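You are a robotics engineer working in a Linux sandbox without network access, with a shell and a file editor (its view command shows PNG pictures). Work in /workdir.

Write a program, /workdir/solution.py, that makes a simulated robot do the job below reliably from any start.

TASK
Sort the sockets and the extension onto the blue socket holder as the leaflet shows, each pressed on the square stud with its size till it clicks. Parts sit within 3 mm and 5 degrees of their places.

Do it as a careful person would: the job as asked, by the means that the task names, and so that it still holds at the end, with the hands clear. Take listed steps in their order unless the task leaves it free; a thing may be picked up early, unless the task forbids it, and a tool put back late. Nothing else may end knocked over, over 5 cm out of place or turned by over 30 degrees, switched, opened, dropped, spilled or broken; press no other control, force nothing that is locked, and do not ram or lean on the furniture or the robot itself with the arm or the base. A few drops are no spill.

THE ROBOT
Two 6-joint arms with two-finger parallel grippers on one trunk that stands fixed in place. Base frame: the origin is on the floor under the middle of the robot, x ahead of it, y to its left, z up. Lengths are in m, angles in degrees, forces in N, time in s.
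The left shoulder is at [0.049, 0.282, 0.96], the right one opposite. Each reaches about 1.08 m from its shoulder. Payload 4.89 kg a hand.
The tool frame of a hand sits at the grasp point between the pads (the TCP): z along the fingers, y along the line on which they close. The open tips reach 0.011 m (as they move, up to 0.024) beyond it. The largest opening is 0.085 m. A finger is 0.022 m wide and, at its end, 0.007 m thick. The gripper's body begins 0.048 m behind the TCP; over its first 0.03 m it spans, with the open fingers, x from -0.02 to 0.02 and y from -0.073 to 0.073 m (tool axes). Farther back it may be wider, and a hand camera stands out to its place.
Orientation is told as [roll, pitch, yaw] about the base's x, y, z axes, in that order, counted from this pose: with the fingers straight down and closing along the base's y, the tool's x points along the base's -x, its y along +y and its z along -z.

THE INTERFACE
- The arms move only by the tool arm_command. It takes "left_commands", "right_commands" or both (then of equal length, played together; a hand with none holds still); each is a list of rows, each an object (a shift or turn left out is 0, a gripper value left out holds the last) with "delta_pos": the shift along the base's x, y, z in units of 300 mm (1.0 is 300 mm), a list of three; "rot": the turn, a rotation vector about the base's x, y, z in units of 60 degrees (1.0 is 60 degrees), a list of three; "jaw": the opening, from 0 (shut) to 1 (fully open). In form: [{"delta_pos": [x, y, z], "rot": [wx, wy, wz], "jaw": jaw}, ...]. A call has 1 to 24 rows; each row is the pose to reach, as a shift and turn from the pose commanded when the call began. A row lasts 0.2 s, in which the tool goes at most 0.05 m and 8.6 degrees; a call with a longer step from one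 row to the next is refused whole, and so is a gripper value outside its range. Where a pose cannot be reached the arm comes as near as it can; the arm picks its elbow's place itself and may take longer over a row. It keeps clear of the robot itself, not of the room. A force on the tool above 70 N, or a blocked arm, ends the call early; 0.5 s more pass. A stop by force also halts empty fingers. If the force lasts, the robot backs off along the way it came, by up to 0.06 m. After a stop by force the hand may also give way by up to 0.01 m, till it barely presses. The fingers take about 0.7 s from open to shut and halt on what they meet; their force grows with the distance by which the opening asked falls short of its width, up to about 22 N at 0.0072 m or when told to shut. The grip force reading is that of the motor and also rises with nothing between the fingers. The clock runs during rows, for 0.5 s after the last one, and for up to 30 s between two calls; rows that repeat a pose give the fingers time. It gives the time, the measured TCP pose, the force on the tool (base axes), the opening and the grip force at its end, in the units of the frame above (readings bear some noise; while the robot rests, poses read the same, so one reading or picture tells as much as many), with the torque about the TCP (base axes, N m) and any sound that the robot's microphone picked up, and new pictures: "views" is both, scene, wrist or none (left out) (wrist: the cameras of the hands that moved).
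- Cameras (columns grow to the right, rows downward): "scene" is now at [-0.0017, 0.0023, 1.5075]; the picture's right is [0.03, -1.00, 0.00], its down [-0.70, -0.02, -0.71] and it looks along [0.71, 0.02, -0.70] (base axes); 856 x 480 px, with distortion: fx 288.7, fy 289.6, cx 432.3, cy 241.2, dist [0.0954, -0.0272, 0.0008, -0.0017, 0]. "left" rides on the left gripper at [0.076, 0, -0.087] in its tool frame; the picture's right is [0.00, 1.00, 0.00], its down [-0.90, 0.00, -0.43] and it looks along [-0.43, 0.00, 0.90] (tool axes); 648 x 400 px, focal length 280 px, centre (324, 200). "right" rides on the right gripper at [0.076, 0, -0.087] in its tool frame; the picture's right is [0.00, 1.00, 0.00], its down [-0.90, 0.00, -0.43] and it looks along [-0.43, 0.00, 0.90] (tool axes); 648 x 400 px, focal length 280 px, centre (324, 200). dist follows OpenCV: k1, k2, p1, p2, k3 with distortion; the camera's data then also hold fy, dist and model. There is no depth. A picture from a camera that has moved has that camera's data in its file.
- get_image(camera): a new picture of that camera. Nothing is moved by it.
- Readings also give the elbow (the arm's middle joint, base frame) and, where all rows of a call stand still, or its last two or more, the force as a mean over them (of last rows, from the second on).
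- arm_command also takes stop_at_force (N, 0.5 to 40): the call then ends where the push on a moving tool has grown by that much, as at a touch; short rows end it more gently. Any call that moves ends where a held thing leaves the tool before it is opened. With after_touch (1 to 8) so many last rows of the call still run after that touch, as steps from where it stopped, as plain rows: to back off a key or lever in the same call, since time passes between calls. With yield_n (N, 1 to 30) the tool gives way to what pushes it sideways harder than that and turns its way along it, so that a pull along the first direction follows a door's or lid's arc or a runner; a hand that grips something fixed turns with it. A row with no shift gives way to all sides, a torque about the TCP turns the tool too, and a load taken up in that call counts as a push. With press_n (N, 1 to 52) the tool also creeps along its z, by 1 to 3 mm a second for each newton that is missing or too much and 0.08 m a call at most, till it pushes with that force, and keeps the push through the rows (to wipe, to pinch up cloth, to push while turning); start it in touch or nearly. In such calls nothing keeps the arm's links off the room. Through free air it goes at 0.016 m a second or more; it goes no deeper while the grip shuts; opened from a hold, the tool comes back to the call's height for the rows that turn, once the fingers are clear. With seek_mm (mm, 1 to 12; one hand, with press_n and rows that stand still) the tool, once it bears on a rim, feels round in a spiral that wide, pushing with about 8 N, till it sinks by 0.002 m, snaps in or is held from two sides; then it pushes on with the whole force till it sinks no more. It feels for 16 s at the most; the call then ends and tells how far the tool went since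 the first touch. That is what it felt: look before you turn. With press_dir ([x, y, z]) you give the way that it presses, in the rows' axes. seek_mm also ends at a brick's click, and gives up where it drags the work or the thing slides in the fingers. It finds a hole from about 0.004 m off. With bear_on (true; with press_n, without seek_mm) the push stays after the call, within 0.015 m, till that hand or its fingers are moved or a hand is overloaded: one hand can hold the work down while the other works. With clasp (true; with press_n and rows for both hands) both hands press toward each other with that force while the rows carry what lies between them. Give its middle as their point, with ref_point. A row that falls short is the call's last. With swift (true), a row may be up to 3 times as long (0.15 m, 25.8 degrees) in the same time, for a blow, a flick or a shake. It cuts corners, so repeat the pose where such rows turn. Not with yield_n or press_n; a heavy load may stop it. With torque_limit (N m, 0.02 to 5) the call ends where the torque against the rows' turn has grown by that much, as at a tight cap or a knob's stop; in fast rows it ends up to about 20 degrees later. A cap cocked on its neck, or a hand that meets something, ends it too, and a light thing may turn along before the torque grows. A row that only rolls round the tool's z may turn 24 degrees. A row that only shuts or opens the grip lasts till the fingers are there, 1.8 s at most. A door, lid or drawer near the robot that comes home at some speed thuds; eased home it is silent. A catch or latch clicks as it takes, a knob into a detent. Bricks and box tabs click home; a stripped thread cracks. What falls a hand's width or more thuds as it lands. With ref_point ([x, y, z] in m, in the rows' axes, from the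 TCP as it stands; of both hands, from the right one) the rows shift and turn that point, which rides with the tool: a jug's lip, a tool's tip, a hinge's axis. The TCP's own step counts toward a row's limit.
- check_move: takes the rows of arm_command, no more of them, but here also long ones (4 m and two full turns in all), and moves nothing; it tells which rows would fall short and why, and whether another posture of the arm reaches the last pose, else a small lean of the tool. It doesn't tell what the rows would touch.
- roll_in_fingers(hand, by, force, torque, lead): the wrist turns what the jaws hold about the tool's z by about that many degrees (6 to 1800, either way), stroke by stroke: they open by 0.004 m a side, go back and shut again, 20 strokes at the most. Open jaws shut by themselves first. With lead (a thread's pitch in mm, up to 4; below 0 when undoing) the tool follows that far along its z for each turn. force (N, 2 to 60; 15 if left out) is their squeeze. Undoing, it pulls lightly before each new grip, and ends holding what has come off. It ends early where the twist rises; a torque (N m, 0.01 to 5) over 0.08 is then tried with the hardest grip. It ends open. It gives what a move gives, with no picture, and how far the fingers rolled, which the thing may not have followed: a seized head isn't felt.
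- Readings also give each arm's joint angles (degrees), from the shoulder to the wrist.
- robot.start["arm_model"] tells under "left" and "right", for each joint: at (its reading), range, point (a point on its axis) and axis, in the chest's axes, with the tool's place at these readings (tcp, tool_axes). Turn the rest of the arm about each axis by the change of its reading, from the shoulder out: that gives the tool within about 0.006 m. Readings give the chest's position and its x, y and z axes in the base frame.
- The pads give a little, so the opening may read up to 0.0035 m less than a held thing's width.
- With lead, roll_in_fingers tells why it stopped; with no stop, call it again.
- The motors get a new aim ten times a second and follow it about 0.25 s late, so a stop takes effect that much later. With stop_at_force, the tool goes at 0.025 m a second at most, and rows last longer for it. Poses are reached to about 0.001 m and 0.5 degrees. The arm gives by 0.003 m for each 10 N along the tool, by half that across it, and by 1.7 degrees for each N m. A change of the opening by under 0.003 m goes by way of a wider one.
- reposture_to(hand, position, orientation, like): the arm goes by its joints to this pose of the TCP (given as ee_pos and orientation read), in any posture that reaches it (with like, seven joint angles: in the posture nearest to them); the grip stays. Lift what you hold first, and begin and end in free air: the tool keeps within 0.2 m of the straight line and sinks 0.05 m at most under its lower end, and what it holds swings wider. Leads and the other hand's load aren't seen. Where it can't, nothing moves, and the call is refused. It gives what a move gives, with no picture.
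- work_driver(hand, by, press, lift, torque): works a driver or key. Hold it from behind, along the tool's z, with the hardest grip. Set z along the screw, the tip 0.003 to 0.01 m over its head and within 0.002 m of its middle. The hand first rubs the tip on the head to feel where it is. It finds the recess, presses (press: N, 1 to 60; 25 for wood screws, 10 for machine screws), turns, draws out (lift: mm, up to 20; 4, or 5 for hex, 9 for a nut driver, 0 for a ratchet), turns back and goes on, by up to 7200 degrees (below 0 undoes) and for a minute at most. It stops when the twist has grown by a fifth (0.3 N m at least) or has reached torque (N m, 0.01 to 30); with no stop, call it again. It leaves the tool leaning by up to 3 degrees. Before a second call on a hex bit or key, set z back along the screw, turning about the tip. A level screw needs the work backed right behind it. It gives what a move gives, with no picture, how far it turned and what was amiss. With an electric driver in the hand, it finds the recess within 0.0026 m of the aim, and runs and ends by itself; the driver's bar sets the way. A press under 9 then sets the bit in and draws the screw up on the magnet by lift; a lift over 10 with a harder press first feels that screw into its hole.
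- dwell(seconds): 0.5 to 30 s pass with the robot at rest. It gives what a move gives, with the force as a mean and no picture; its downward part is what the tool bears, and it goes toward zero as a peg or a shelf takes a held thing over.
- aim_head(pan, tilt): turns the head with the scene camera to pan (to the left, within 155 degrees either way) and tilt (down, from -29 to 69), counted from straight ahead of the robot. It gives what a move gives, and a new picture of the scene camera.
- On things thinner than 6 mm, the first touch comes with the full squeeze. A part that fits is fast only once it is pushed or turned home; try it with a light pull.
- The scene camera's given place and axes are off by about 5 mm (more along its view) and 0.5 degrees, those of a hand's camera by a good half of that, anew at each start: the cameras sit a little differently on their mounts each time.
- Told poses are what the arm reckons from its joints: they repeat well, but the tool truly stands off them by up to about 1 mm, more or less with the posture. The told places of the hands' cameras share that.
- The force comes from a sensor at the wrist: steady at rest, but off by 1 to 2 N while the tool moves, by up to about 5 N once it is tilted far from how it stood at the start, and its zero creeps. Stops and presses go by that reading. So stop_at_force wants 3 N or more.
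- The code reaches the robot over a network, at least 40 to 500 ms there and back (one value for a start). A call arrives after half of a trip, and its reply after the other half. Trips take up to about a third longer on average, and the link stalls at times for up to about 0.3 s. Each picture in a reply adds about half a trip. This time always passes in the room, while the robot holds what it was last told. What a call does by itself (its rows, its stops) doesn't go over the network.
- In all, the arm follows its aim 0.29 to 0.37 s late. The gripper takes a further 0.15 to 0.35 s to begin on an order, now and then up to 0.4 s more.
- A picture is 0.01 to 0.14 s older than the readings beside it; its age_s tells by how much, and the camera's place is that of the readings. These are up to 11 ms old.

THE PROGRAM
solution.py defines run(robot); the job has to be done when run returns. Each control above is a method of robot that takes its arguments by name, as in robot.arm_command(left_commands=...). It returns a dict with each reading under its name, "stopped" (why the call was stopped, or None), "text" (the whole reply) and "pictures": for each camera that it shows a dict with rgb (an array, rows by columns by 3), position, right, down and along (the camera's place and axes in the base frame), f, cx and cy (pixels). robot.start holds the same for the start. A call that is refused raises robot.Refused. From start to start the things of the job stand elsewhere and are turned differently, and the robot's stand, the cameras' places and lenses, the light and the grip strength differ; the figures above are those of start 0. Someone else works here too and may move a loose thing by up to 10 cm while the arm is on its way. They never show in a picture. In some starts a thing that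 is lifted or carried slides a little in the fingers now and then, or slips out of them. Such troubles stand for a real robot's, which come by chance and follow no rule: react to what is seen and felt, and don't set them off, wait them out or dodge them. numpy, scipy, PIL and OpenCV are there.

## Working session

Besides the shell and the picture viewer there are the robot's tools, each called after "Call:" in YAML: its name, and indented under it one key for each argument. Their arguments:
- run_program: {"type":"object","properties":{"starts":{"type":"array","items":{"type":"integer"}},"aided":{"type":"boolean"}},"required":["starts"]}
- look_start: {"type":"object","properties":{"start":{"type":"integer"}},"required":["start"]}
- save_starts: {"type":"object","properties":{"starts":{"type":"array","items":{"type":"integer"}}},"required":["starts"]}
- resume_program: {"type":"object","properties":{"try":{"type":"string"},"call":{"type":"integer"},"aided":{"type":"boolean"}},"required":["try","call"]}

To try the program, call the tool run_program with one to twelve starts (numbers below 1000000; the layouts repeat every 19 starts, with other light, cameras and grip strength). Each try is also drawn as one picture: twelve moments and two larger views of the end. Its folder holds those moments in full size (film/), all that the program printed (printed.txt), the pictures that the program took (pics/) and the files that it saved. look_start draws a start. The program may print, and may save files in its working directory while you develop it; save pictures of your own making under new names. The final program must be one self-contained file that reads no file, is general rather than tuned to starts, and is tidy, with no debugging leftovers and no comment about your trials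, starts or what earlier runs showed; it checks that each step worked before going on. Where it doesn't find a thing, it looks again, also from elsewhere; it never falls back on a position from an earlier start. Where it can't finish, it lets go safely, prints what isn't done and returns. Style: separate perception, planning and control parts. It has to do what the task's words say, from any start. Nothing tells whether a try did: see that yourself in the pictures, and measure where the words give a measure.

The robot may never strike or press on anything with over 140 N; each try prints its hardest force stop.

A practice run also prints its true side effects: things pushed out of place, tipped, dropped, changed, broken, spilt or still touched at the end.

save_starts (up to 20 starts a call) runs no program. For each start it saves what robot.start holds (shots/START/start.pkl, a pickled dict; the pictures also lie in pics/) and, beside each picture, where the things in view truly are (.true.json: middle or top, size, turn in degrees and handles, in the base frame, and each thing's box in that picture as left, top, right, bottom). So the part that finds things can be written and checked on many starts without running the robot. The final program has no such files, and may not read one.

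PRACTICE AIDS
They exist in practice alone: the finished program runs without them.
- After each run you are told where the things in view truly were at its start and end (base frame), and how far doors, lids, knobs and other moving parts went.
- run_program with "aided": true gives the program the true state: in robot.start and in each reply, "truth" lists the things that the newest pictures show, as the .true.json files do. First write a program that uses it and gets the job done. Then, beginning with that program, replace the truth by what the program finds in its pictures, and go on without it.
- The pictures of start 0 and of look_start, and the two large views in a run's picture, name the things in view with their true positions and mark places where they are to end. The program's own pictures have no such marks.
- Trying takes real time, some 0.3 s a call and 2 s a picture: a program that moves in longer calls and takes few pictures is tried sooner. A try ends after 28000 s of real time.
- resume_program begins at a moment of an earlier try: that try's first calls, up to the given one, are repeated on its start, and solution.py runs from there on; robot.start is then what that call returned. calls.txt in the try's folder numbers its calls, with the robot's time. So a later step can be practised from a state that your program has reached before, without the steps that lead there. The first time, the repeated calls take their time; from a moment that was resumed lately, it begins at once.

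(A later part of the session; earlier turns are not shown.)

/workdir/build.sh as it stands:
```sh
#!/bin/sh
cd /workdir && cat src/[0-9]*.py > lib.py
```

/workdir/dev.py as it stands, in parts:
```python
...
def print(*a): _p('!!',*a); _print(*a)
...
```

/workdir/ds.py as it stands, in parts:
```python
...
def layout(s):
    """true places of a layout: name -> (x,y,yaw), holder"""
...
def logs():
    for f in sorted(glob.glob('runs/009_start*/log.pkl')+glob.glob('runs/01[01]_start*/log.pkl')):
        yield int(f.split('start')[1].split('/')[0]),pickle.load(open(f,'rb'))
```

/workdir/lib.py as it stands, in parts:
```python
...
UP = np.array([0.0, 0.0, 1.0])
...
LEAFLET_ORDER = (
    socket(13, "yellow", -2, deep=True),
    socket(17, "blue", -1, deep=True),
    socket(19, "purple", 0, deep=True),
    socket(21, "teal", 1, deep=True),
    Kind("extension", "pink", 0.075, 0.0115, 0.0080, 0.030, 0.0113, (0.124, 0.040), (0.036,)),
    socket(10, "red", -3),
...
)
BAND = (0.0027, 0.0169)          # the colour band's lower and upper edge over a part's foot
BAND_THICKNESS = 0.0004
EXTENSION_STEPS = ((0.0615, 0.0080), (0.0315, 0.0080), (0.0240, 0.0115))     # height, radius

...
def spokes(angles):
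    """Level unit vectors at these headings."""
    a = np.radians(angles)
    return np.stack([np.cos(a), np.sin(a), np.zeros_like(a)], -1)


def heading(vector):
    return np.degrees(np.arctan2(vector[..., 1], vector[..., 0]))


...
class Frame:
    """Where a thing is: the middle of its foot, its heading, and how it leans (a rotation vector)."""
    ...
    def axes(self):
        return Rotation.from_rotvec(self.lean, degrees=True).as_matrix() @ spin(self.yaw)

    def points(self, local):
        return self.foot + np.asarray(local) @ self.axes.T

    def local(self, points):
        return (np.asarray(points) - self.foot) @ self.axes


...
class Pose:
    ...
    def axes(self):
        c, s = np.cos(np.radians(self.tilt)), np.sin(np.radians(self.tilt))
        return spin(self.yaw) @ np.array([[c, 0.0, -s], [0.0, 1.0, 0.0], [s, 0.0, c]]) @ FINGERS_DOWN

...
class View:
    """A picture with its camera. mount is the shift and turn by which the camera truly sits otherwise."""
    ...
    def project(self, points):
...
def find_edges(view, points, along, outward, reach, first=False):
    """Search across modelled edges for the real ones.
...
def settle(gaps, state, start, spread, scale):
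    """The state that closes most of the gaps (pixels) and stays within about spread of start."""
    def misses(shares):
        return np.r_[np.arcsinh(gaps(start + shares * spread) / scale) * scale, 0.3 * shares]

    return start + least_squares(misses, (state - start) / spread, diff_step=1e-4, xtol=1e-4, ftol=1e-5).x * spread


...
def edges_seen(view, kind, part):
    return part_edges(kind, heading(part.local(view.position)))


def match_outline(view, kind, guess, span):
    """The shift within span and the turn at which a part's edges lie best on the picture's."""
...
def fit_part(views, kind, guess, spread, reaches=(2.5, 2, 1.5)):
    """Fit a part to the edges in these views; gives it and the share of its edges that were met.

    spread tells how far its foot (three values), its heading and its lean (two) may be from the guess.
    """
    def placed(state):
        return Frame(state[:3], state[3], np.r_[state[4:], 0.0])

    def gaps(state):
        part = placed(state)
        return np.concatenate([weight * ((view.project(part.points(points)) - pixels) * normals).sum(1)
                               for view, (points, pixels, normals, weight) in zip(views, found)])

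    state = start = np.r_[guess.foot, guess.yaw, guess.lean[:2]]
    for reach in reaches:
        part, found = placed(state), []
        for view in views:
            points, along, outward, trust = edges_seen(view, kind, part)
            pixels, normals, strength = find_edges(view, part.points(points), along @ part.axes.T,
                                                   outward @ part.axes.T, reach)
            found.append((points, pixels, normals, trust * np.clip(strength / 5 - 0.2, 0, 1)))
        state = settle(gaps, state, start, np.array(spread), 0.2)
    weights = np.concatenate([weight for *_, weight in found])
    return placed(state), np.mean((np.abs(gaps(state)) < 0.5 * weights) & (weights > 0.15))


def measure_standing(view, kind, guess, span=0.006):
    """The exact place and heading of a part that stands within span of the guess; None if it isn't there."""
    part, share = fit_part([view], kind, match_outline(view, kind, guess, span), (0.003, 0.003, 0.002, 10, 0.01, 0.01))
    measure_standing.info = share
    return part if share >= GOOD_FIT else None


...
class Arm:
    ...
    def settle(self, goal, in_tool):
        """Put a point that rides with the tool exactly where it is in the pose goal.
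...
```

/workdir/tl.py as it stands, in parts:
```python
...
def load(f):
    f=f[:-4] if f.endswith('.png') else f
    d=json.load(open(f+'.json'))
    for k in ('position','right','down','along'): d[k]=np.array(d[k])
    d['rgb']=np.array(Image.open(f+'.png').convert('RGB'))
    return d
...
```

View /workdir/runs/013_start23/film.png

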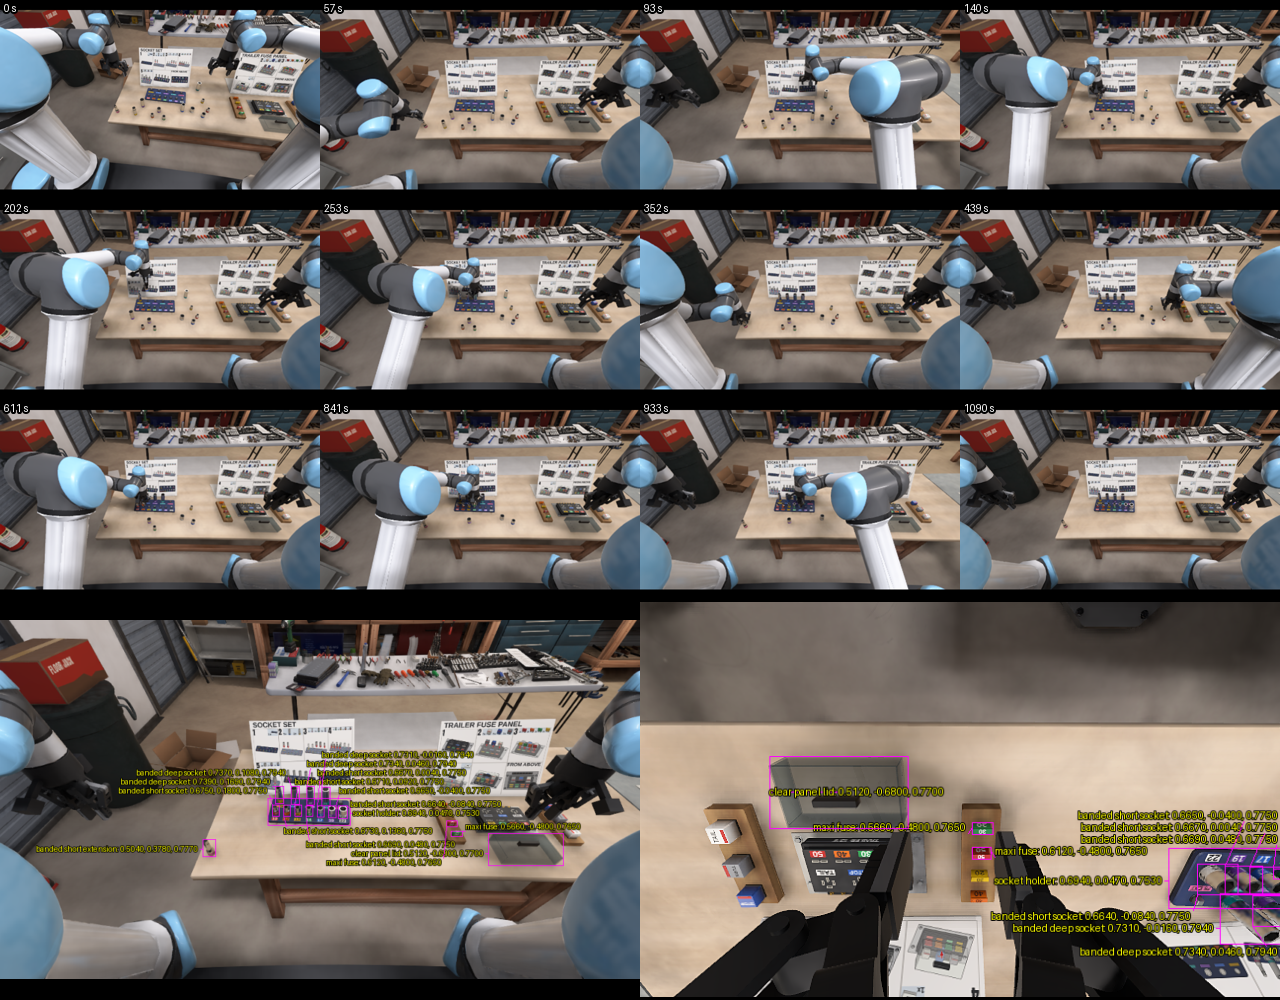

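```bash
cd /workdir && for d in runs/*; do echo $d $(stat -c %y $d/solution.py | cut -c12-19) $(stat -c %y $d/film.png | cut -c12-19) $(tail -1 $d/calls.txt) $(ls $d/pics | wc -l); done; ls -l --time-style=full-iso runs/013_start23/pics/*.png | awk '{print $7,$9}' | cut -c1-8,19- | sed -n '1,60p'; cat tl.py ds.py mont.py t8.py
```

```text
runs/002_start1 6
runs/003_start4 17:17:55 00:00:00 18 34.4 s arm_command 40
runs/004_start4 17:21:12 00:00:00 67 224.0 s arm_command 124
runs/005_start4 17:25:31 00:00:00 18 33.8 s arm_command 26
runs/006_start4 17:28:44 00:00:00 3 9.4 s arm_command 8
runs/007_start4 17:29:34 00:00:00 64 99.4 s arm_command 14
runs/008_start4 17:35:35 00:00:00 34 57.6 s arm_command 26
runs/009_start19 17:39:48 00:00:00 53 76.2 s arm_command 56
runs/010_start20 17:42:19 00:00:00 53 88.9 s arm_command 56
runs/010_start21 17:41:35 00:00:00 53 78.9 s arm_command 56
runs/010_start22 17:41:39 00:00:00 53 95.5 s arm_command 56
runs/010_start23 17:41:35 00:00:00 53 78.0 s arm_command 56
runs/010_start24 17:42:20 00:00:00 53 76.8 s arm_command 56
runs/010_start25 17:43:08 00:00:00 53 71.5 s arm_command 56
runs/010_start26 17:43:05 00:00:00 53 73.5 s arm_command 56
runs/010_start27 17:41:35 00:00:00 49 75.5 s arm_command 52
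runs/010_start28 17:43:04 00:00:00 53 73.4 s arm_command 56
runs/010_start29 17:43:03 00:00:00 53 80.5 s arm_command 56
runs/010_start30 17:42:25 00:00:00 53 71.5 s arm_command 56
runs/010_start31 17:42:15 00:00:00 51 72.2 s arm_command 54
runs/011_start4 17:46:34 00:00:00 84 132.0 s get_image 14
runs/012_start4 17:50:11 00:00:00 111 205.6 s get_image 60
runs/013_start23 18:20:04 00:00:00 521 1089.7 s arm_command 260
00:00:00 runs/013_start23/pics/000_left.png
00:00:00 runs/013_start23/pics/000_right.png
00:00:00 runs/013_start23/pics/000_scene.png
00:00:00 runs/013_start23/pics/004_scene.png
00:00:00 runs/013_start23/pics/007_left.png
00:00:00 runs/013_start23/pics/009_left.png
00:00:00 runs/013_start23/pics/012_left.png
00:00:00 runs/013_start23/pics/014_left.png
00:00:00 runs/013_start23/pics/017_left.png
00:00:00 runs/013_start23/pics/019_left.png
00:00:00 runs/013_start23/pics/021_left.png
00:00:00 runs/013_start23/pics/024_left.png
00:00:00 runs/013_start23/pics/026_left.png
00:00:00 runs/013_start23/pics/028_left.png
00:00:00 runs/013_start23/pics/032_right.png
00:00:00 runs/013_start23/pics/035_right.png
00:00:00 runs/013_start23/pics/037_right.png
00:00:00 runs/013_start23/pics/040_right.png
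00:00:00 runs/013_start23/pics/043_right.png
00:00:00 runs/013_start23/pics/045_right.png
00:00:00 runs/013_start23/pics/047_right.png
00:00:00 runs/013_start23/pics/050_right.png
00:00:00 runs/013_start23/pics/052_right.png
00:00:00 runs/013_start23/pics/054_right.png
00:00:00 runs/013_start23/pics/058_left.png
00:00:00 runs/013_start23/pics/064_left.png
00:00:00 runs/013_start23/pics/067_left.png
00:00:00 runs/013_start23/pics/070_left.png
00:00:00 runs/013_start23/pics/074_left.png
00:00:00 runs/013_start23/pics/083_left.png
00:00:00 runs/013_start23/pics/092_left.png
00:00:00 runs/013_start23/pics/095_left.png
00:00:00 runs/013_start23/pics/099_left.png
00:00:00 runs/013_start23/pics/102_left.png
00:00:00 runs/013_start23/pics/105_left.png
00:00:00 runs/013_start23/pics/109_left.png
00:00:00 runs/013_start23/pics/116_left.png
00:00:00 runs/013_start23/pics/125_left.png
00:00:00 runs/013_start23/pics/127_left.png
00:00:00 runs/013_start23/pics/134_left.png
00:00:00 runs/013_start23/pics/136_left.png
00:00:00 runs/013_start23/pics/140_left.png
00:00:00 runs/013_start23/pics/143_left.png
00:00:00 runs/013_start23/pics/150_left.png
00:00:00 runs/013_start23/pics/157_left.png
00:00:00 runs/013_start23/pics/161_right.png
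00:00:00 runs/013_start23/pics/165_right.png
00:00:00 runs/013_start23/pics/167_right.png
00:00:00 runs/013_start23/pics/170_right.png
00:00:00 runs/013_start23/pics/174_right.png
00:00:00 runs/013_start23/pics/183_right.png
00:00:00 runs/013_start23/pics/186_left.png
00:00:00 runs/013_start23/pics/192_left.png
00:00:00 runs/013_start23/pics/195_left.png
00:00:00 runs/013_start23/pics/201_left.png
00:00:00 runs/013_start23/pics/204_left.png
00:00:00 runs/013_start23/pics/210_left.png
00:00:00 runs/013_start23/pics/214_left.png
00:00:00 runs/013_start23/pics/219_left.png
00:00:00 runs/013_start23/pics/222_left.png
import json, numpy as np, cv2
from PIL import Image
def load(f):
    f=f[:-4] if f.endswith('.png') else f
    d=json.load(open(f+'.json'))
    for k in ('position','right','down','along'): d[k]=np.array(d[k])
    d['rgb']=np.array(Image.open(f+'.png').convert('RGB'))
    return d
def proj(c,P):
    Q=(np.asarray(P)-c['position'])@np.array([c['right'],c['down'],c['along']]).T
    x=Q[...,0]/Q[...,2]; y=Q[...,1]/Q[...,2]
    if 'dist' in c:
        k1,k2,p1,p2,k3=c['dist']; r=x*x+y*y; g=1+k1*r+k2*r*r
        x,y=x*g+2*p1*x*y+p2*(r+2*x*x), y*g+p1*(r+2*y*y)+2*p2*x*y
    return np.stack([c['f']*x+c['cx'],c.get('fy',c['f'])*y+c['cy']],-1)
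def rect(c,ctr,yaw,z,w,h,res):
    u=(np.arange(int(w/res))+.5)*res-w/2; v=h/2-(np.arange(int(h/res))+.5)*res
    U,V=np.meshgrid(u,v); a=np.radians(yaw)
    P=np.stack([ctr[0]+U*np.cos(a)-V*np.sin(a),ctr[1]+U*np.sin(a)+V*np.cos(a),np.full_like(U,z)],-1)
    q=proj(c,P).astype(np.float32)
    return cv2.remap(c['rgb'],q[...,0]-.5,q[...,1]-.5,cv2.INTER_CUBIC)
import pickle,glob,json,numpy as np
NAMES=['socket 10','socket 12','socket 13','socket 14','socket 17','socket 19','socket 22','deep socket 13','deep socket 17','deep socket 19','deep socket 21','extension']
def layout(s):
    """true places of a layout: name -> (x,y,yaw), holder"""
    best=None
    for c in ['scene','left','right']:
        T=json.load(open(f'shots/{s%19}/pics/000_{c}.true.json'))['things']
        P=[t for t in T if 'banded' in t['name']]
        if len(P)==12:
            H=[t for t in T if t['name']=='socket holder'][0]
            return {n:(*t['centre'][:2],t['yaw']) for n,t in zip(NAMES,P)},(*H['centre'][:2],H['yaw'])
    raise Exception(s)
def logs():
    for f in sorted(glob.glob('runs/009_start*/log.pkl')+glob.glob('runs/01[01]_start*/log.pkl')):
        yield int(f.split('start')[1].split('/')[0]),pickle.load(open(f,'rb'))
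import sys
from PIL import Image, ImageDraw
def mont(files,out,cols=2,scale=1.5,rot=True,crop=None):
    ims=[]
    for f in files:
        im=Image.open(f).convert('RGB')
        if crop: im=im.crop(crop)
        if rot: im=im.rotate(180)
        im=im.resize((int(im.width*scale),int(im.height*scale)),Image.LANCZOS)
        ImageDraw.Draw(im).text((3,3),f[-22:],fill=(255,255,0))
        ims.append(im)
    w=max(i.width for i in ims);h=max(i.height for i in ims)
    W=Image.new('RGB',(w*cols,h*((len(ims)+cols-1)//cols)))
    for i,im in enumerate(ims): W.paste(im,((i%cols)*w,(i//cols)*h))
    W.save(out)
from lib import *
import tl,glob
from ds import *
m=np.load('calL4.npy')[:6]; K={k.name:k for k in LEAFLET_ORDER}
F=sorted(glob.glob('runs/012_start4/pics/*left.png'))
k=K['extension']; tip=.036; gz=tip+tip_reach(k.width_at(tip)); ims=[]
def show(v,f):
    c=v.project(f.foot+.045*UP).round().astype(int)-[40,75]; S=6
    im=cv2.resize(255*(v.rgb[c[1]:c[1]+150,c[0]:c[0]+80]/255)**.55,None,fx=S,fy=S,interpolation=cv2.INTER_CUBIC).clip(0,255).astype(np.uint8)
    P=np.r_[edges_seen(v,k,f)[0],cylinder(np.zeros(3),.008,.031,.061)]
    for p in (v.project(f.points(P))-c)*S: cv2.circle(im,tuple(p.astype(int)),1,(0,255,0),-1)
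    ims.append(im[::-1,::-1])
for i in (12,14):
    v=View(tl.load(F[i]),m)
    A=v.told_axes.T@CAMERA_AXES_IN_TOOL; tcp=v.told_position-A@CAMERA_IN_TOOL; yaw=heading(A[:,1])-90
    show(v,Frame(tcp-(gz+.0008)*UP+np.array([-.0005,.0005,0])@spin(yaw).T,yaw-1.5))
CAL=pickle.load(open('cal.pkl','rb'))
for s,log in logs():
    P,H=layout(s)
    for tag,side,ok,r in log['views']:
        if tag=='hover' and np.hypot(*(np.array(r[side+'_ee_pos'])[:2]-P[k.name][:2]))<.01:
            v=View(r['pictures'][side],CAL[s,side][1]); g=Frame(np.array([*P[k.name][:2],CAL[s,side][0][0][2]]),P[k.name][2])
            show(v,fit_part([v],k,g,[.002,.002,.0001,10,.01,.01])[0])
cv2.imwrite('pics/a.png',np.hstack(ims)[...,::-1])stat: cannot statx 'runs/002_start1/solution.py': No such file or directory
stat: cannot statx 'runs/002_start1/film.png': No such file or directory
tail: cannot open 'runs/002_start1/calls.txt' for reading: No such file or directory
```

```bash
cd /workdir && ls runs/013_start23/pics/*.png | sed 's/.*\///' | tr '\n' ' ' | cut -c1-3000; cat > t10.py <<'E'
from lib import *
import tl,glob
m=np.r_[np.array([-2.1,-1.9,.1])/1e3,np.radians([.1,-.1,-.2])]
ims=[]
for n in ('186','192','195','201','214'):
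    v=View(tl.load(f'runs/013_start23/pics/{n}_left.png'),m)
    c=v.project(np.array([.5025,.377,.7397+.045])).round().astype(int)-[32,60]; S=4
    im=cv2.resize(255*(v.rgb[c[1]:c[1]+130,c[0]:c[0]+64]/255)**.55,None,fx=S,fy=S,interpolation=cv2.INTER_CUBIC).clip(0,255).astype(np.uint8)
    ims.append(im[::-1,::-1])
cv2.imwrite('pics/a.png',np.hstack(ims)[...,::-1])
E
python3 t10.py
```

```text
000_left.png 000_right.png 000_scene.png 004_scene.png 007_left.png 009_left.png 012_left.png 014_left.png 017_left.png 019_left.png 021_left.png 024_left.png 026_left.png 028_left.png 032_right.png 035_right.png 037_right.png 040_right.png 043_right.png 045_right.png 047_right.png 050_right.png 052_right.png 054_right.png 058_left.png 064_left.png 067_left.png 070_left.png 074_left.png 083_left.png 092_left.png 095_left.png 099_left.png 102_left.png 105_left.png 109_left.png 116_left.png 125_left.png 127_left.png 134_left.png 136_left.png 140_left.png 143_left.png 150_left.png 157_left.png 161_right.png 165_right.png 167_right.png 170_right.png 174_right.png 183_right.png 186_left.png 192_left.png 195_left.png 201_left.png 204_left.png 210_left.png 214_left.png 219_left.png 222_left.png 229_left.png 233_right.png 239_right.png 242_right.png 244_right.png 246_right.png 248_right.png 250_right.png 252_right.png 257_right.png 259_right.png 262_right.png 265_right.png 274_right.png 277_left.png 282_left.png 284_left.png 287_left.png 291_left.png 300_left.png 309_left.png 317_left.png 326_left.png 336_left.png 344_left.png 354_left.png 359_left.png 361_left.png 364_left.png 367_left.png 376_left.png 383_left.png 392_left.png 395_right.png 400_right.png 402_right.png 405_right.png 409_right.png 416_right.png 423_right.png 426_left.png 433_left.png 435_left.png 438_left.png 442_left.png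 451_left.png 459_left.png 467_left.png 470_right.png 477_right.png 479_right.png 482_right.png 485_right.png 492_right.png 501_right.png 509_right.png 511_right.png 517_right.png 519_right.png 523_right.png 526_right.png 534_right.png 541_right.png 543_right.png 549_right.png 551_right.png 554_right.png 557_right.png 565_right.png 571_right.png 
```

View /workdir/pics/a.png

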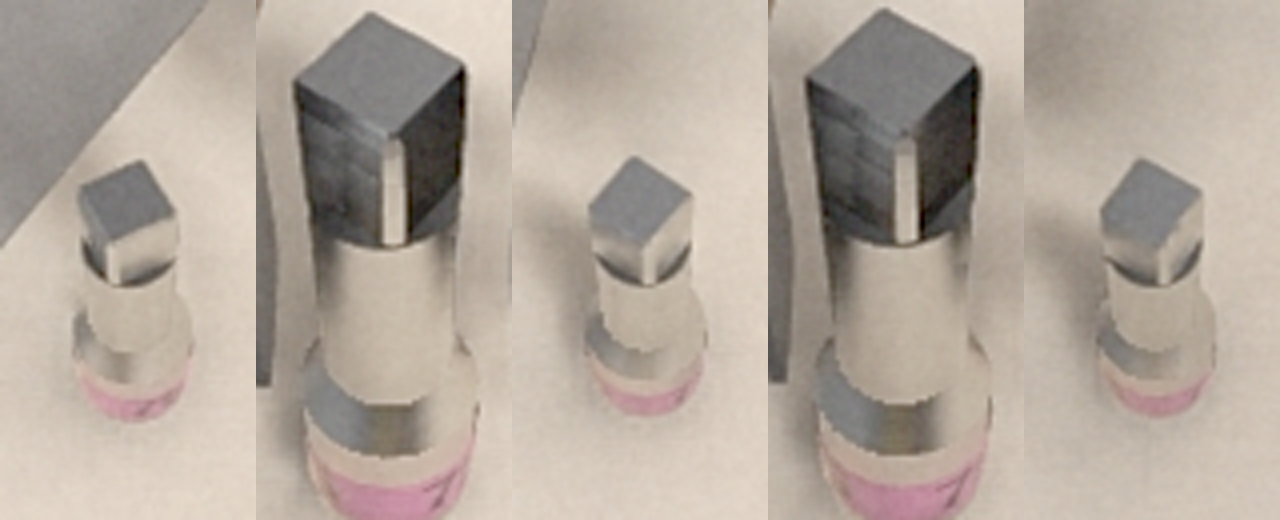

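```bash
cd /workdir && cat > t10.py <<'E'
from lib import *
import tl,glob
m=np.r_[np.array([-2.1,-1.9,.1])/1e3,np.radians([.1,-.1,-.2])]
ims=[]
k=LEAFLET_ORDER[4]
V=[View(tl.load(f'runs/013_start23/pics/{n}_left.png'),m) for n in ('186','192','195','201','204','210','214','219','222','229')]
from ds import *
P,H=layout(23); print(P['extension'],H)
g=Frame(np.array([.5025,.377,.7396]),P['extension'][2])
g=match_outline(V[1],k,g,.003); print(g)
# joint fit of foot, yaw and geometry
names=['height','flats','z1','r1','z2','r2','z3','r3','b0','b1']
def model(s,facing):
    h,fl,z1,r1,z2,r2,z3,r3,b0,b1=s
    rows=[]
    for a in np.arange(4)*90:
        out,al=spokes(a),spokes(a+90)
        rows+=[(h*UP+fl/2*out+sh*fl/2*al,al,out,0) for sh in np.linspace(-.7,.7,6)]
    for i,(z,r) in enumerate(((z1,r1),(z2,r2),(z3,r3),(b0,.0119),(b1,.0119))):
        rows+=[(r*spokes(a)+z*UP,spokes(a+90),UP,i+1) for a in facing+np.linspace(-65,65,13)]
    return [np.array(c) for c in zip(*rows)]
s0=np.r_[g.foot,g.yaw,.075,.0113,.0615,.008,.0315,.008,.024,.0115,.0027,.0169]; s=s0.copy()
spread=np.r_[.003,.003,.0002,10,.002,.002,[.003]*6,.0002,.0002]
for reach in (4,3,2,1.5,1.5):
    part=Frame(s[:3],s[3]); found=[]
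    for v in V:
        facing=heading(part.local(v.position)); p,al,out,grp=model(s[4:],facing)
        px,n,st=find_edges(v,part.points(p),al@part.axes.T,out@part.axes.T,reach)
        found.append((facing,px,n,np.clip(st/5-.2,0,1),grp,st))
    def gaps(s):
        part=Frame(s[:3],s[3])
        return np.concatenate([w*((v.project(part.points(model(s[4:],f)[0]))-px)*n).sum(1) for v,(f,px,n,w,grp,st) in zip(V,found)])
    s=settle(gaps,s,s0,spread,.2)
np.set_printoptions(precision=2,suppress=True,linewidth=200)
print(s[:3]*1e3,s[3],dict(zip(names,(s[4:]*1e3).round(2))))
G=gaps(s).reshape(len(V),-1)
for i,(f,px,n,w,grp,st) in enumerate(found):
    print(i,[(round(float(np.median(st[grp==j])),1),round(float(np.median(np.abs(G[i][grp==j]/(w[grp==j]+1e-9)))),2)) for j in range(6)])
part=Frame(s[:3],s[3])
for i in (0,1,2,5):
    v=V[i]; c=v.project(part.foot+.045*UP).round().astype(int)-[32,70]; S=5
    im=cv2.resize(255*(v.rgb[c[1]:c[1]+135,c[0]:c[0]+64]/255)**.55,None,fx=S,fy=S,interpolation=cv2.INTER_CUBIC).clip(0,255).astype(np.uint8)
    for p in (v.project(part.points(model(s[4:],found[i][0])[0]))-c)*S: cv2.circle(im,tuple(p.astype(int)),1,(0,255,0),-1)
    ims.append(im[::-1,::-1])
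cv2.imwrite('pics/a.png',np.hstack(ims)[...,::-1])
E
python3 t10.py
```

```text
(0.504, 0.378, -27.0) (0.694, 0.046, -92.0)
Frame(foot=array([0.5025, 0.3765, 0.7396]), yaw=np.float64(58.0), lean=array([0., 0., 0.]))
[502.88 376.8  738.9 ] 62.6468407402633 {'height': np.float64(75.54), 'flats': np.float64(10.98), 'z1': np.float64(60.82), 'r1': np.float64(8.18), 'z2': np.float64(31.29), 'r2': np.float64(7.94), 'z3': np.float64(25.33), 'r3': np.float64(11.86), 'b0': np.float64(1.95), 'b1': np.float64(16.95)}
0 [(57.4, 0.21), (79.1, 0.13), (15.7, 0.22), (15.7, 0.21), (29.6, 0.27), (14.9, 0.67)]
1 [(61.0, 0.25), (56.5, 0.39), (43.9, 0.23), (49.3, 0.27), (20.8, 0.46), (18.9, 0.36)]
2 [(64.0, 0.31), (71.5, 0.24), (33.3, 0.25), (24.4, 0.43), (24.4, 0.29), (16.6, 0.31)]
3 [(49.8, 0.29), (60.3, 0.49), (39.9, 0.38), (47.3, 0.14), (21.0, 0.28), (18.8, 0.66)]
4 [(67.9, 0.35), (77.7, 0.17), (30.0, 0.29), (28.4, 0.31), (25.7, 0.14), (15.7, 0.16)]
5 [(67.7, 0.09), (57.8, 0.19), (43.4, 0.12), (41.6, 0.16), (21.6, 0.39), (17.5, 0.38)]
6 [(53.4, 0.4), (68.0, 0.19), (29.6, 0.2), (25.3, 0.36), (19.5, 0.41), (13.9, 0.31)]
7 [(73.4, 0.28), (62.8, 0.2), (44.9, 0.26), (46.1, 0.28), (23.0, 0.52), (20.4, 0.3)]
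8 [(61.7, 0.29), (78.4, 0.1), (33.0, 0.28), (19.9, 0.22), (26.8, 0.24), (16.3, 0.21)]
9 [(47.0, 0.25), (45.4, 0.21), (36.8, 0.17), (37.8, 0.18), (22.4, 0.28), (16.5, 0.24)]
```

View /workdir/pics/a.png

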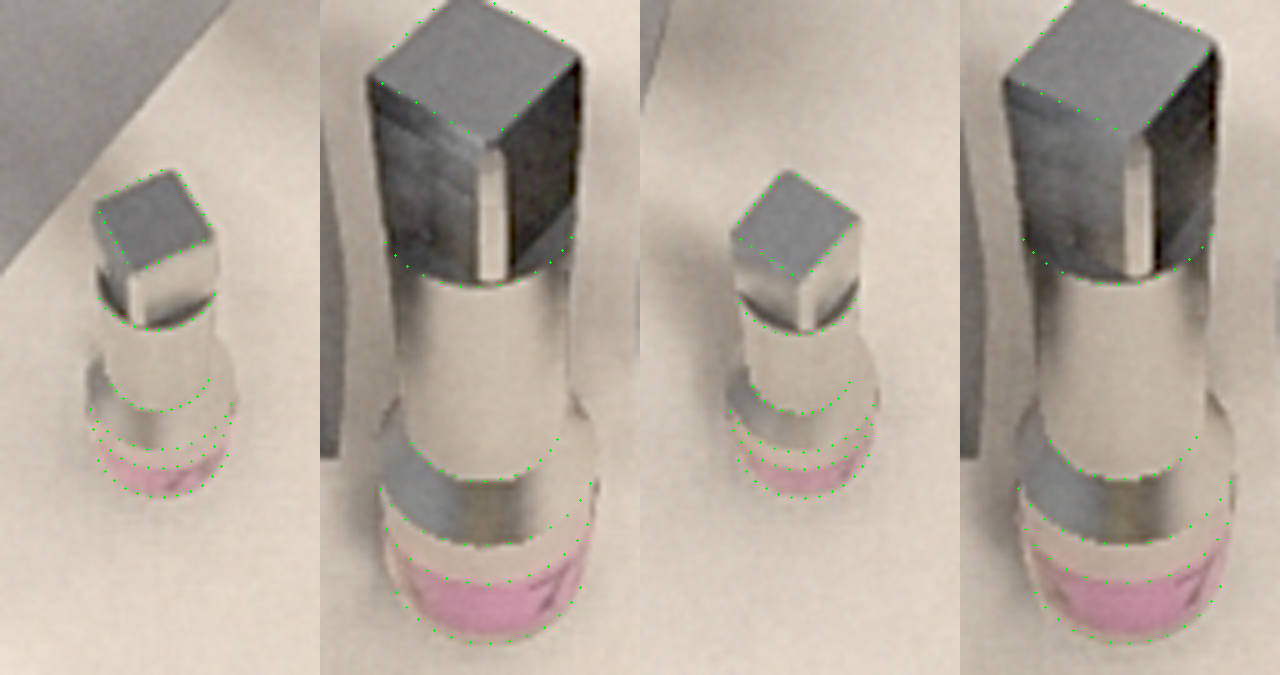

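```bash
cd /workdir && cat > t10.py <<'E'
from lib import *
import tl,glob
np.set_printoptions(precision=2,suppress=True,linewidth=200)
m=np.r_[np.array([-2.1,-1.9,.1])/1e3,np.radians([.1,-.1,-.2])]
k=LEAFLET_ORDER[4]
V=[View(tl.load(f'runs/013_start23/pics/{n}_left.png'),m) for n in ('186','192','195','201','204','210','214','219','222','229')]
def model(s,facing):
    fl,z1,z2,z3,b0,b1=s; h=.075
    rows=[]
    for a in np.arange(4)*90:
        out,al=spokes(a),spokes(a+90)
        rows+=[(h*UP+fl/2*out+sh*fl/2*al,al,out,0) for sh in np.linspace(-.7,.7,6)]
    for i,(z,r) in enumerate(((z1,.008),(z2,.008),(z3,.0115),(b0,.0119),(b1,.0119))):
        rows+=[(r*spokes(a)+z*UP,spokes(a+90),UP,i+1) for a in facing+np.linspace(-65,65,13)]
    return [np.array(c) for c in zip(*rows)]
s0=np.r_[62.6,.011,.060,.0305,.024,.0027,.0169,np.tile([.5029,.3768,.7396],len(V))]; s=s0.copy()
spread=np.r_[10,[.003]*4,.0001,.0001,np.tile([.001,.001,.0001],len(V))]
for reach in (3,2,1.5,1.5):
    found=[]
    for i,v in enumerate(V):
        part=Frame(s[7+3*i:10+3*i],s[0])
        facing=heading(part.local(v.position)); p,al,out,grp=model(s[1:7],facing)
        px,n,st=find_edges(v,part.points(p),al@part.axes.T,out@part.axes.T,reach)
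        found.append((facing,px,n,np.clip(st/5-.2,0,1),grp,st))
    def gaps(s):
        return np.concatenate([w*((v.project(Frame(s[7+3*i:10+3*i],s[0]).points(model(s[1:7],f)[0]))-px)*n).sum(1) for i,(v,(f,px,n,w,grp,st)) in enumerate(zip(V,found))])
    s=settle(gaps,s,s0,spread,.2)
print(s[0],s[1:7]*1e3); print(s[7:].reshape(-1,3)*1e3)
G=gaps(s).reshape(len(V),-1)
for i,(f,px,n,w,grp,st) in enumerate(found):
    print(i,[(round(float(np.median((G[i][grp==j]/(w[grp==j]+1e-9)))),2),round(float(np.median(np.abs(G[i][grp==j]/(w[grp==j]+1e-9)))),2)) for j in range(6)])
E
python3 t10.py
```

```text
62.59503953871633 [10.91 60.14 31.06 24.25  2.46 16.8 ]
[[502.74 376.49 739.63]
 [502.61 376.6  739.62]
 [502.94 376.58 739.63]
 [502.84 376.62 739.69]
 [502.66 376.96 739.61]
 [502.67 376.75 739.64]
 [502.81 376.63 739.6 ]
 [502.53 376.93 739.63]
 [502.62 376.83 739.63]
 [502.67 376.88 739.67]]
0 [(-0.02, 0.13), (-0.04, 0.12), (-0.02, 0.11), (0.16, 0.24), (0.04, 0.36), (0.47, 0.47)]
1 [(0.12, 0.12), (0.2, 0.2), (-0.04, 0.2), (-0.06, 0.09), (0.54, 0.8), (0.11, 0.2)]
2 [(-0.03, 0.27), (0.01, 0.07), (-0.02, 0.08), (0.07, 0.16), (-0.05, 0.22), (0.11, 0.12)]
3 [(0.03, 0.11), (-0.05, 0.24), (0.04, 0.14), (0.07, 0.1), (0.41, 0.73), (0.03, 0.17)]
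4 [(-0.09, 0.1), (0.01, 0.05), (-0.06, 0.09), (-0.0, 0.14), (-0.12, 0.23), (0.04, 0.12)]
5 [(0.04, 0.1), (0.11, 0.17), (-0.0, 0.16), (0.05, 0.14), (0.74, 0.74), (-0.02, 0.33)]
6 [(-0.43, 0.53), (-0.01, 0.04), (-0.0, 0.17), (0.03, 0.17), (-0.2, 0.39), (0.07, 0.16)]
7 [(0.02, 0.08), (0.04, 0.25), (-0.06, 0.18), (-0.07, 0.12), (0.53, 0.8), (0.12, 0.24)]
8 [(-0.07, 0.17), (-0.07, 0.08), (0.04, 0.11), (0.15, 0.2), (0.08, 0.35), (0.03, 0.14)]
9 [(0.07, 0.11), (-0.05, 0.17), (-0.01, 0.05), (-0.0, 0.12), (0.63, 0.77), (0.1, 0.3)]
```

```bash
cd /workdir && awk '{printf "%s:%.1f%s ", $1, $2-p, substr($4,1,1); p=$2} NR%26==0{print ""}' runs/013_start23/calls.txt | sed -n '1,6p;8,11p'; cat runs/013_start23/printed.txt | tail -20
```

```text
1:3.1a 2:3.3a 3:1.2a 4:16.9a 5:0.1g 6:4.0a 7:0.1g 8:3.3a 9:0.1g 10:3.4a 11:0.1g 12:14.6a 13:0.1g 14:2.0a 15:0.1g 16:2.2a 17:0.1g 18:2.4a 19:0.1g 20:2.2a 21:0.1g 22:1.9a 23:0.1g 24:3.3a 25:4.4a 26:0.1g 
27:3.7a 28:0.1g 29:3.4a 30:0.1g 31:3.4a 32:0.1g 33:12.5a 34:0.1g 35:1.9a 36:0.2g 37:2.2a 38:0.0g 39:2.4a 40:0.1g 41:2.2a 42:0.1g 43:2.0a 44:0.0g 45:7.2a 46:3.3a 47:0.1g 48:1.6a 49:1.7a 50:1.8a 51:3.9a 52:0.1g 
53:1.6a 54:0.1g 55:2.6a 56:2.6a 57:0.1g 58:1.4a 59:4.5a 60:0.1g 61:1.9a 62:1.7a 63:2.3a 64:2.1a 65:1.9a 66:4.7a 67:0.2g 68:1.8a 69:1.7a 70:1.7a 71:3.1a 72:3.1a 73:2.4a 74:2.1a 75:0.1g 76:3.6a 77:0.2g 78:1.8a 
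79:1.7a 80:3.9a 81:0.1g 82:1.6a 83:0.1g 84:2.4a 85:2.6a 86:0.1g 87:1.4a 88:4.5a 89:0.1g 90:1.8a 91:2.2a 92:2.1a 93:4.2a 94:4.5a 95:0.1g 96:1.8a 97:1.8a 98:1.7a 99:2.8a 100:3.3a 101:1.7a 102:2.1a 103:0.1g 104:3.8a 
105:0.1g 106:1.8a 107:1.7a 108:1.8a 109:1.7a 110:3.9a 111:0.1g 112:1.6a 113:0.1g 114:2.4a 115:2.4a 116:0.1g 117:1.5a 118:4.5a 119:0.1g 120:1.8a 121:2.3a 122:2.1a 123:4.1a 124:4.6a 125:0.0g 126:1.9a 127:2.7a 128:3.3a 129:1.7a 130:2.2a 
131:0.0g 132:4.4a 133:4.4a 134:0.1g 135:1.8a 136:1.7a 137:3.9a 138:0.1g 139:1.6a 140:0.1g 141:2.4a 142:2.6a 143:0.1g 144:1.4a 145:4.4a 146:0.0g 147:1.9a 148:1.7a 149:1.7a 150:2.7a 151:3.5a 152:1.3a 153:2.1a 154:0.1g 155:4.9a 156:3.0a 
183:2.0a 184:1.7a 185:1.7a 186:4.0a 187:0.1g 188:2.4a 189:2.4a 190:0.1g 191:1.6a 192:1.7a 193:1.7a 194:1.7a 195:3.9a 196:0.1g 197:2.4a 198:2.6a 199:3.5a 200:0.2g 201:2.0a 202:1.7a 203:1.7a 204:5.0a 205:0.0g 206:2.7a 207:2.5a 208:0.1g 
209:2.3a 210:0.1g 211:2.2a 212:0.1g 213:3.0a 214:0.1g 215:2.2a 216:0.1g 217:2.8a 218:0.1g 219:2.0a 220:1.8a 221:4.9a 222:0.2g 223:1.6a 224:0.1g 225:2.6a 226:4.6a 227:0.1g 228:2.3a 229:5.5a 230:0.1g 231:1.8a 232:1.7a 233:1.7a 234:3.1a 
235:3.3a 236:2.1a 237:2.3a 238:0.1g 239:5.6a 240:3.9a 241:0.1g 242:1.6a 243:1.7a 244:5.1a 245:0.1g 246:1.6a 247:0.1g 248:2.6a 249:2.2a 250:0.1g 251:1.4a 252:5.5a 253:1.0a 254:0.1g 255:1.8a 256:1.7a 257:1.8a 258:1.9a 259:2.4a 260:1.9a 
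261:5.5a 262:0.1g 263:1.8a 264:1.7a 265:1.8a 266:2.0a 267:2.3a 268:2.7a 269:5.5a 270:0.1g 271:1.8a 272:1.7a 273:1.8a 274:2.0a 275:2.4a 276:1.9a 277:5.5a 278:0.1g 279:1.8a 280:1.8a 281:2.4a 282:8.9a 283:2.3a 284:1.9a 285:5.6a 286:0.1g 
extension: it isn't between the fingers
extension: it isn't between the fingers
extension: it isn't between the fingers
extension: it isn't between the fingers
extension: it isn't between the fingers
socket 10: it isn't between the fingers
socket 12: it didn't go on its stud
snaps 11 tries 29 seeks 3 real 1555
```

```bash
cd /workdir && python3 - <<'E'
import re
def sub(f,a,b,n=1):
    s=open(f).read(); assert a in s,(f,a); open(f,'w').write(s.replace(a,b) if n==0 else s.replace(a,b,n))
sub('src/10_things.py','0.030, 0.0113,','0.030, 0.0109,')
sub('src/10_things.py','((0.0615, 0.0080), (0.0315, 0.0080), (0.0240, 0.0115))','((0.0601, 0.0080), (0.0310, 0.0080), (0.0242, 0.0115))')
sub('src/10_things.py','BAND = (0.0027, 0.0169)','BAND = (0.0026, 0.0169)')
sub('src/30_parts.py','np.abs(gaps(state)) < 0.5 * weights','np.abs(gaps(state)) < 0.6 * weights')
E
./build.sh; cat > t11.py <<'E'
from lib import *
import tl,glob
np.set_printoptions(precision=2,suppress=True,linewidth=200)
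m=np.r_[np.array([-2.1,-1.9,.1])/1e3,np.radians([.1,-.1,-.2])]
k=LEAFLET_ORDER[4]
for n in ('186','192','195','201','204','210','214','219','222','229'):
    v=View(tl.load(f'runs/013_start23/pics/{n}_left.png'),m)
    p=measure_standing(v,k,Frame(np.array([.5015,.378,.7396])),.004); q=measure_standing.info
    no=[]
    for d in ((.02,0),(0,.02),(-.02,-.01),(0,-.012),(0.01,0.0)):
        measure_standing(v,k,Frame(np.array([.5027+d[0],.3767+d[1],.7396])),.004); no.append(measure_standing.info)
    print(n,p and (p.foot*1e3,round(p.yaw,1)),round(q,2),np.array(no))
E
python3 t11.py
```

```text
186 (array([502.55, 376.36, 740.18]), np.float64(62.7)) 0.87 [0.43 0.44 0.43 0.38 0.36]
192 (array([502.55, 376.58, 739.7 ]), np.float64(62.8)) 0.77 [0.36 0.51 0.43 0.43 0.49]
195 (array([502.73, 376.6 , 740.23]), np.float64(63.2)) 0.87 [0.44 0.46 0.38 0.51 0.51]
201 (array([502.75, 376.62, 739.8 ]), np.float64(62.8)) 0.77 [0.43 0.51 0.43 0.49 0.41]
204 (array([502.49, 376.98, 740.01]), np.float64(62.2)) 0.84 [0.62 0.57 0.39 0.62 0.49]
210 (array([502.62, 376.76, 739.7 ]), np.float64(62.4)) 0.79 [0.33 0.51 0.41 0.41 0.43]
214 (array([502.61, 376.69, 740.12]), np.float64(62.9)) 0.74 [0.51 0.38 0.48 0.56 0.48]
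219 (array([502.54, 376.93, 739.65]), np.float64(62.3)) 0.75 [0.43 0.39 0.41 0.46 0.43]
222 (array([502.32, 376.87, 740.4 ]), np.float64(63.6)) 0.79 [0.52 0.48 0.52 0.51 0.44]
229 (array([502.61, 376.88, 739.74]), np.float64(62.5)) 0.79 [0.44 0.38 0.41 0.44 0.41]
```

```bash
cd /workdir && cat t5.py; cat > t11.py <<'E'
from lib import *
import lib,tl,glob,pickle
from ds import *
np.set_printoptions(precision=2,suppress=True,linewidth=200)
CAL=pickle.load(open('cal.pkl','rb'))
def shares(v,k,part):
    p,al,out,tr=edges_seen(v,k,part)
    px,n,st=find_edges(v,part.points(p),al@part.axes.T,out@part.axes.T,1.5)
    g=np.abs(((v.project(part.points(p))-px)*n).sum(1))
    return [np.mean((g<.6)&(st>t)) for t in (2,5,8,12)]
T=[];F=[];rng=np.random.default_rng(0)
def fit(v,k,g): return fit_part([v], k, match_outline(v,k,g,.004), (0.003, 0.003, 0.002, 10, 0.01, 0.01))[0]
for s,log in logs():
    P,H=layout(s)
    for tag,side,ok,r in log['views']:
        if tag!='hover': continue
        for k in LEAFLET_ORDER:
          if np.hypot(*(np.array(r[side+'_ee_pos'])[:2]-P[k.name][:2]))<.01:
            v=View(r['pictures'][side],CAL[s,side][1]); g=Frame(np.array([*P[k.name][:2],CAL[s,side][0][0][2]]))
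            T.append(shares(v,k,fit(v,k,g))+[k.corners])
            g.foot=g.foot+rng.uniform(.012,.03)*spokes(rng.uniform(0,360))
            F.append(shares(v,k,fit(v,k,g))+[k.corners])
T=np.array(T);F=np.array(F);print(len(T))
for c in (6,4):
    print(c,'true',np.percentile(T[T[:,4]==c,:4],[0,5,50],axis=0).tolist().__repr__()[:0],np.percentile(T[T[:,4]==c,:4],[0,5,50],axis=0).ravel()); print('false',np.percentile(F[F[:,4]==c,:4],[100,95,50],axis=0).ravel())
E
python3 t11.py
```

```text
from lib import *
from ds import *
import collections,time
np.set_printoptions(precision=2,suppress=True,linewidth=200)
CAL=pickle.load(open('cal.pkl','rb'))
R=collections.defaultdict(list); E=collections.defaultdict(list)
for s,log in logs():
    P,H=layout(s)
    for tag,side,ok,r in log['views']:
        if tag!='hover': continue
        at=np.array(r[side+'_ee_pos'])
        k=min(LEAFLET_ORDER,key=lambda k:np.hypot(*(at[:2]-P[k.name][:2])))
        v=View(r['pictures'][side],CAL[s,side][1]); t=np.array([*P[k.name][:2],CAL[s,side][0][0][2]])
        t0=time.time()
        g=match_outline(v,k,Frame(t+[.002,-.001,0]),.006)
        f,q=fit_part([v],k,g,[.002,.002,.0005,10,.01,.01])
        R[k.name].append('%d:%.1f,%.1f,%.1f|%.1f|%.2f'%(s,*((f.foot-t)*1e3),wrap(f.yaw-P[k.name][2],360/k.corners),q))
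print(time.time()-t0)
for k in LEAFLET_ORDER:
    print(k.name,' '.join(R[k.name]))
75
6 true  [0.79 0.75 0.69 0.58 0.83 0.79 0.72 0.66 0.92 0.9  0.86 0.81]
false [0.56 0.43 0.38 0.33 0.51 0.32 0.2  0.17 0.39 0.19 0.11 0.08]
4 true  [0.82 0.79 0.75 0.64 0.82 0.79 0.76 0.65 0.84 0.83 0.77 0.7 ]
false [0.39 0.23 0.16 0.13 0.39 0.23 0.16 0.13 0.38 0.22 0.16 0.11]
```

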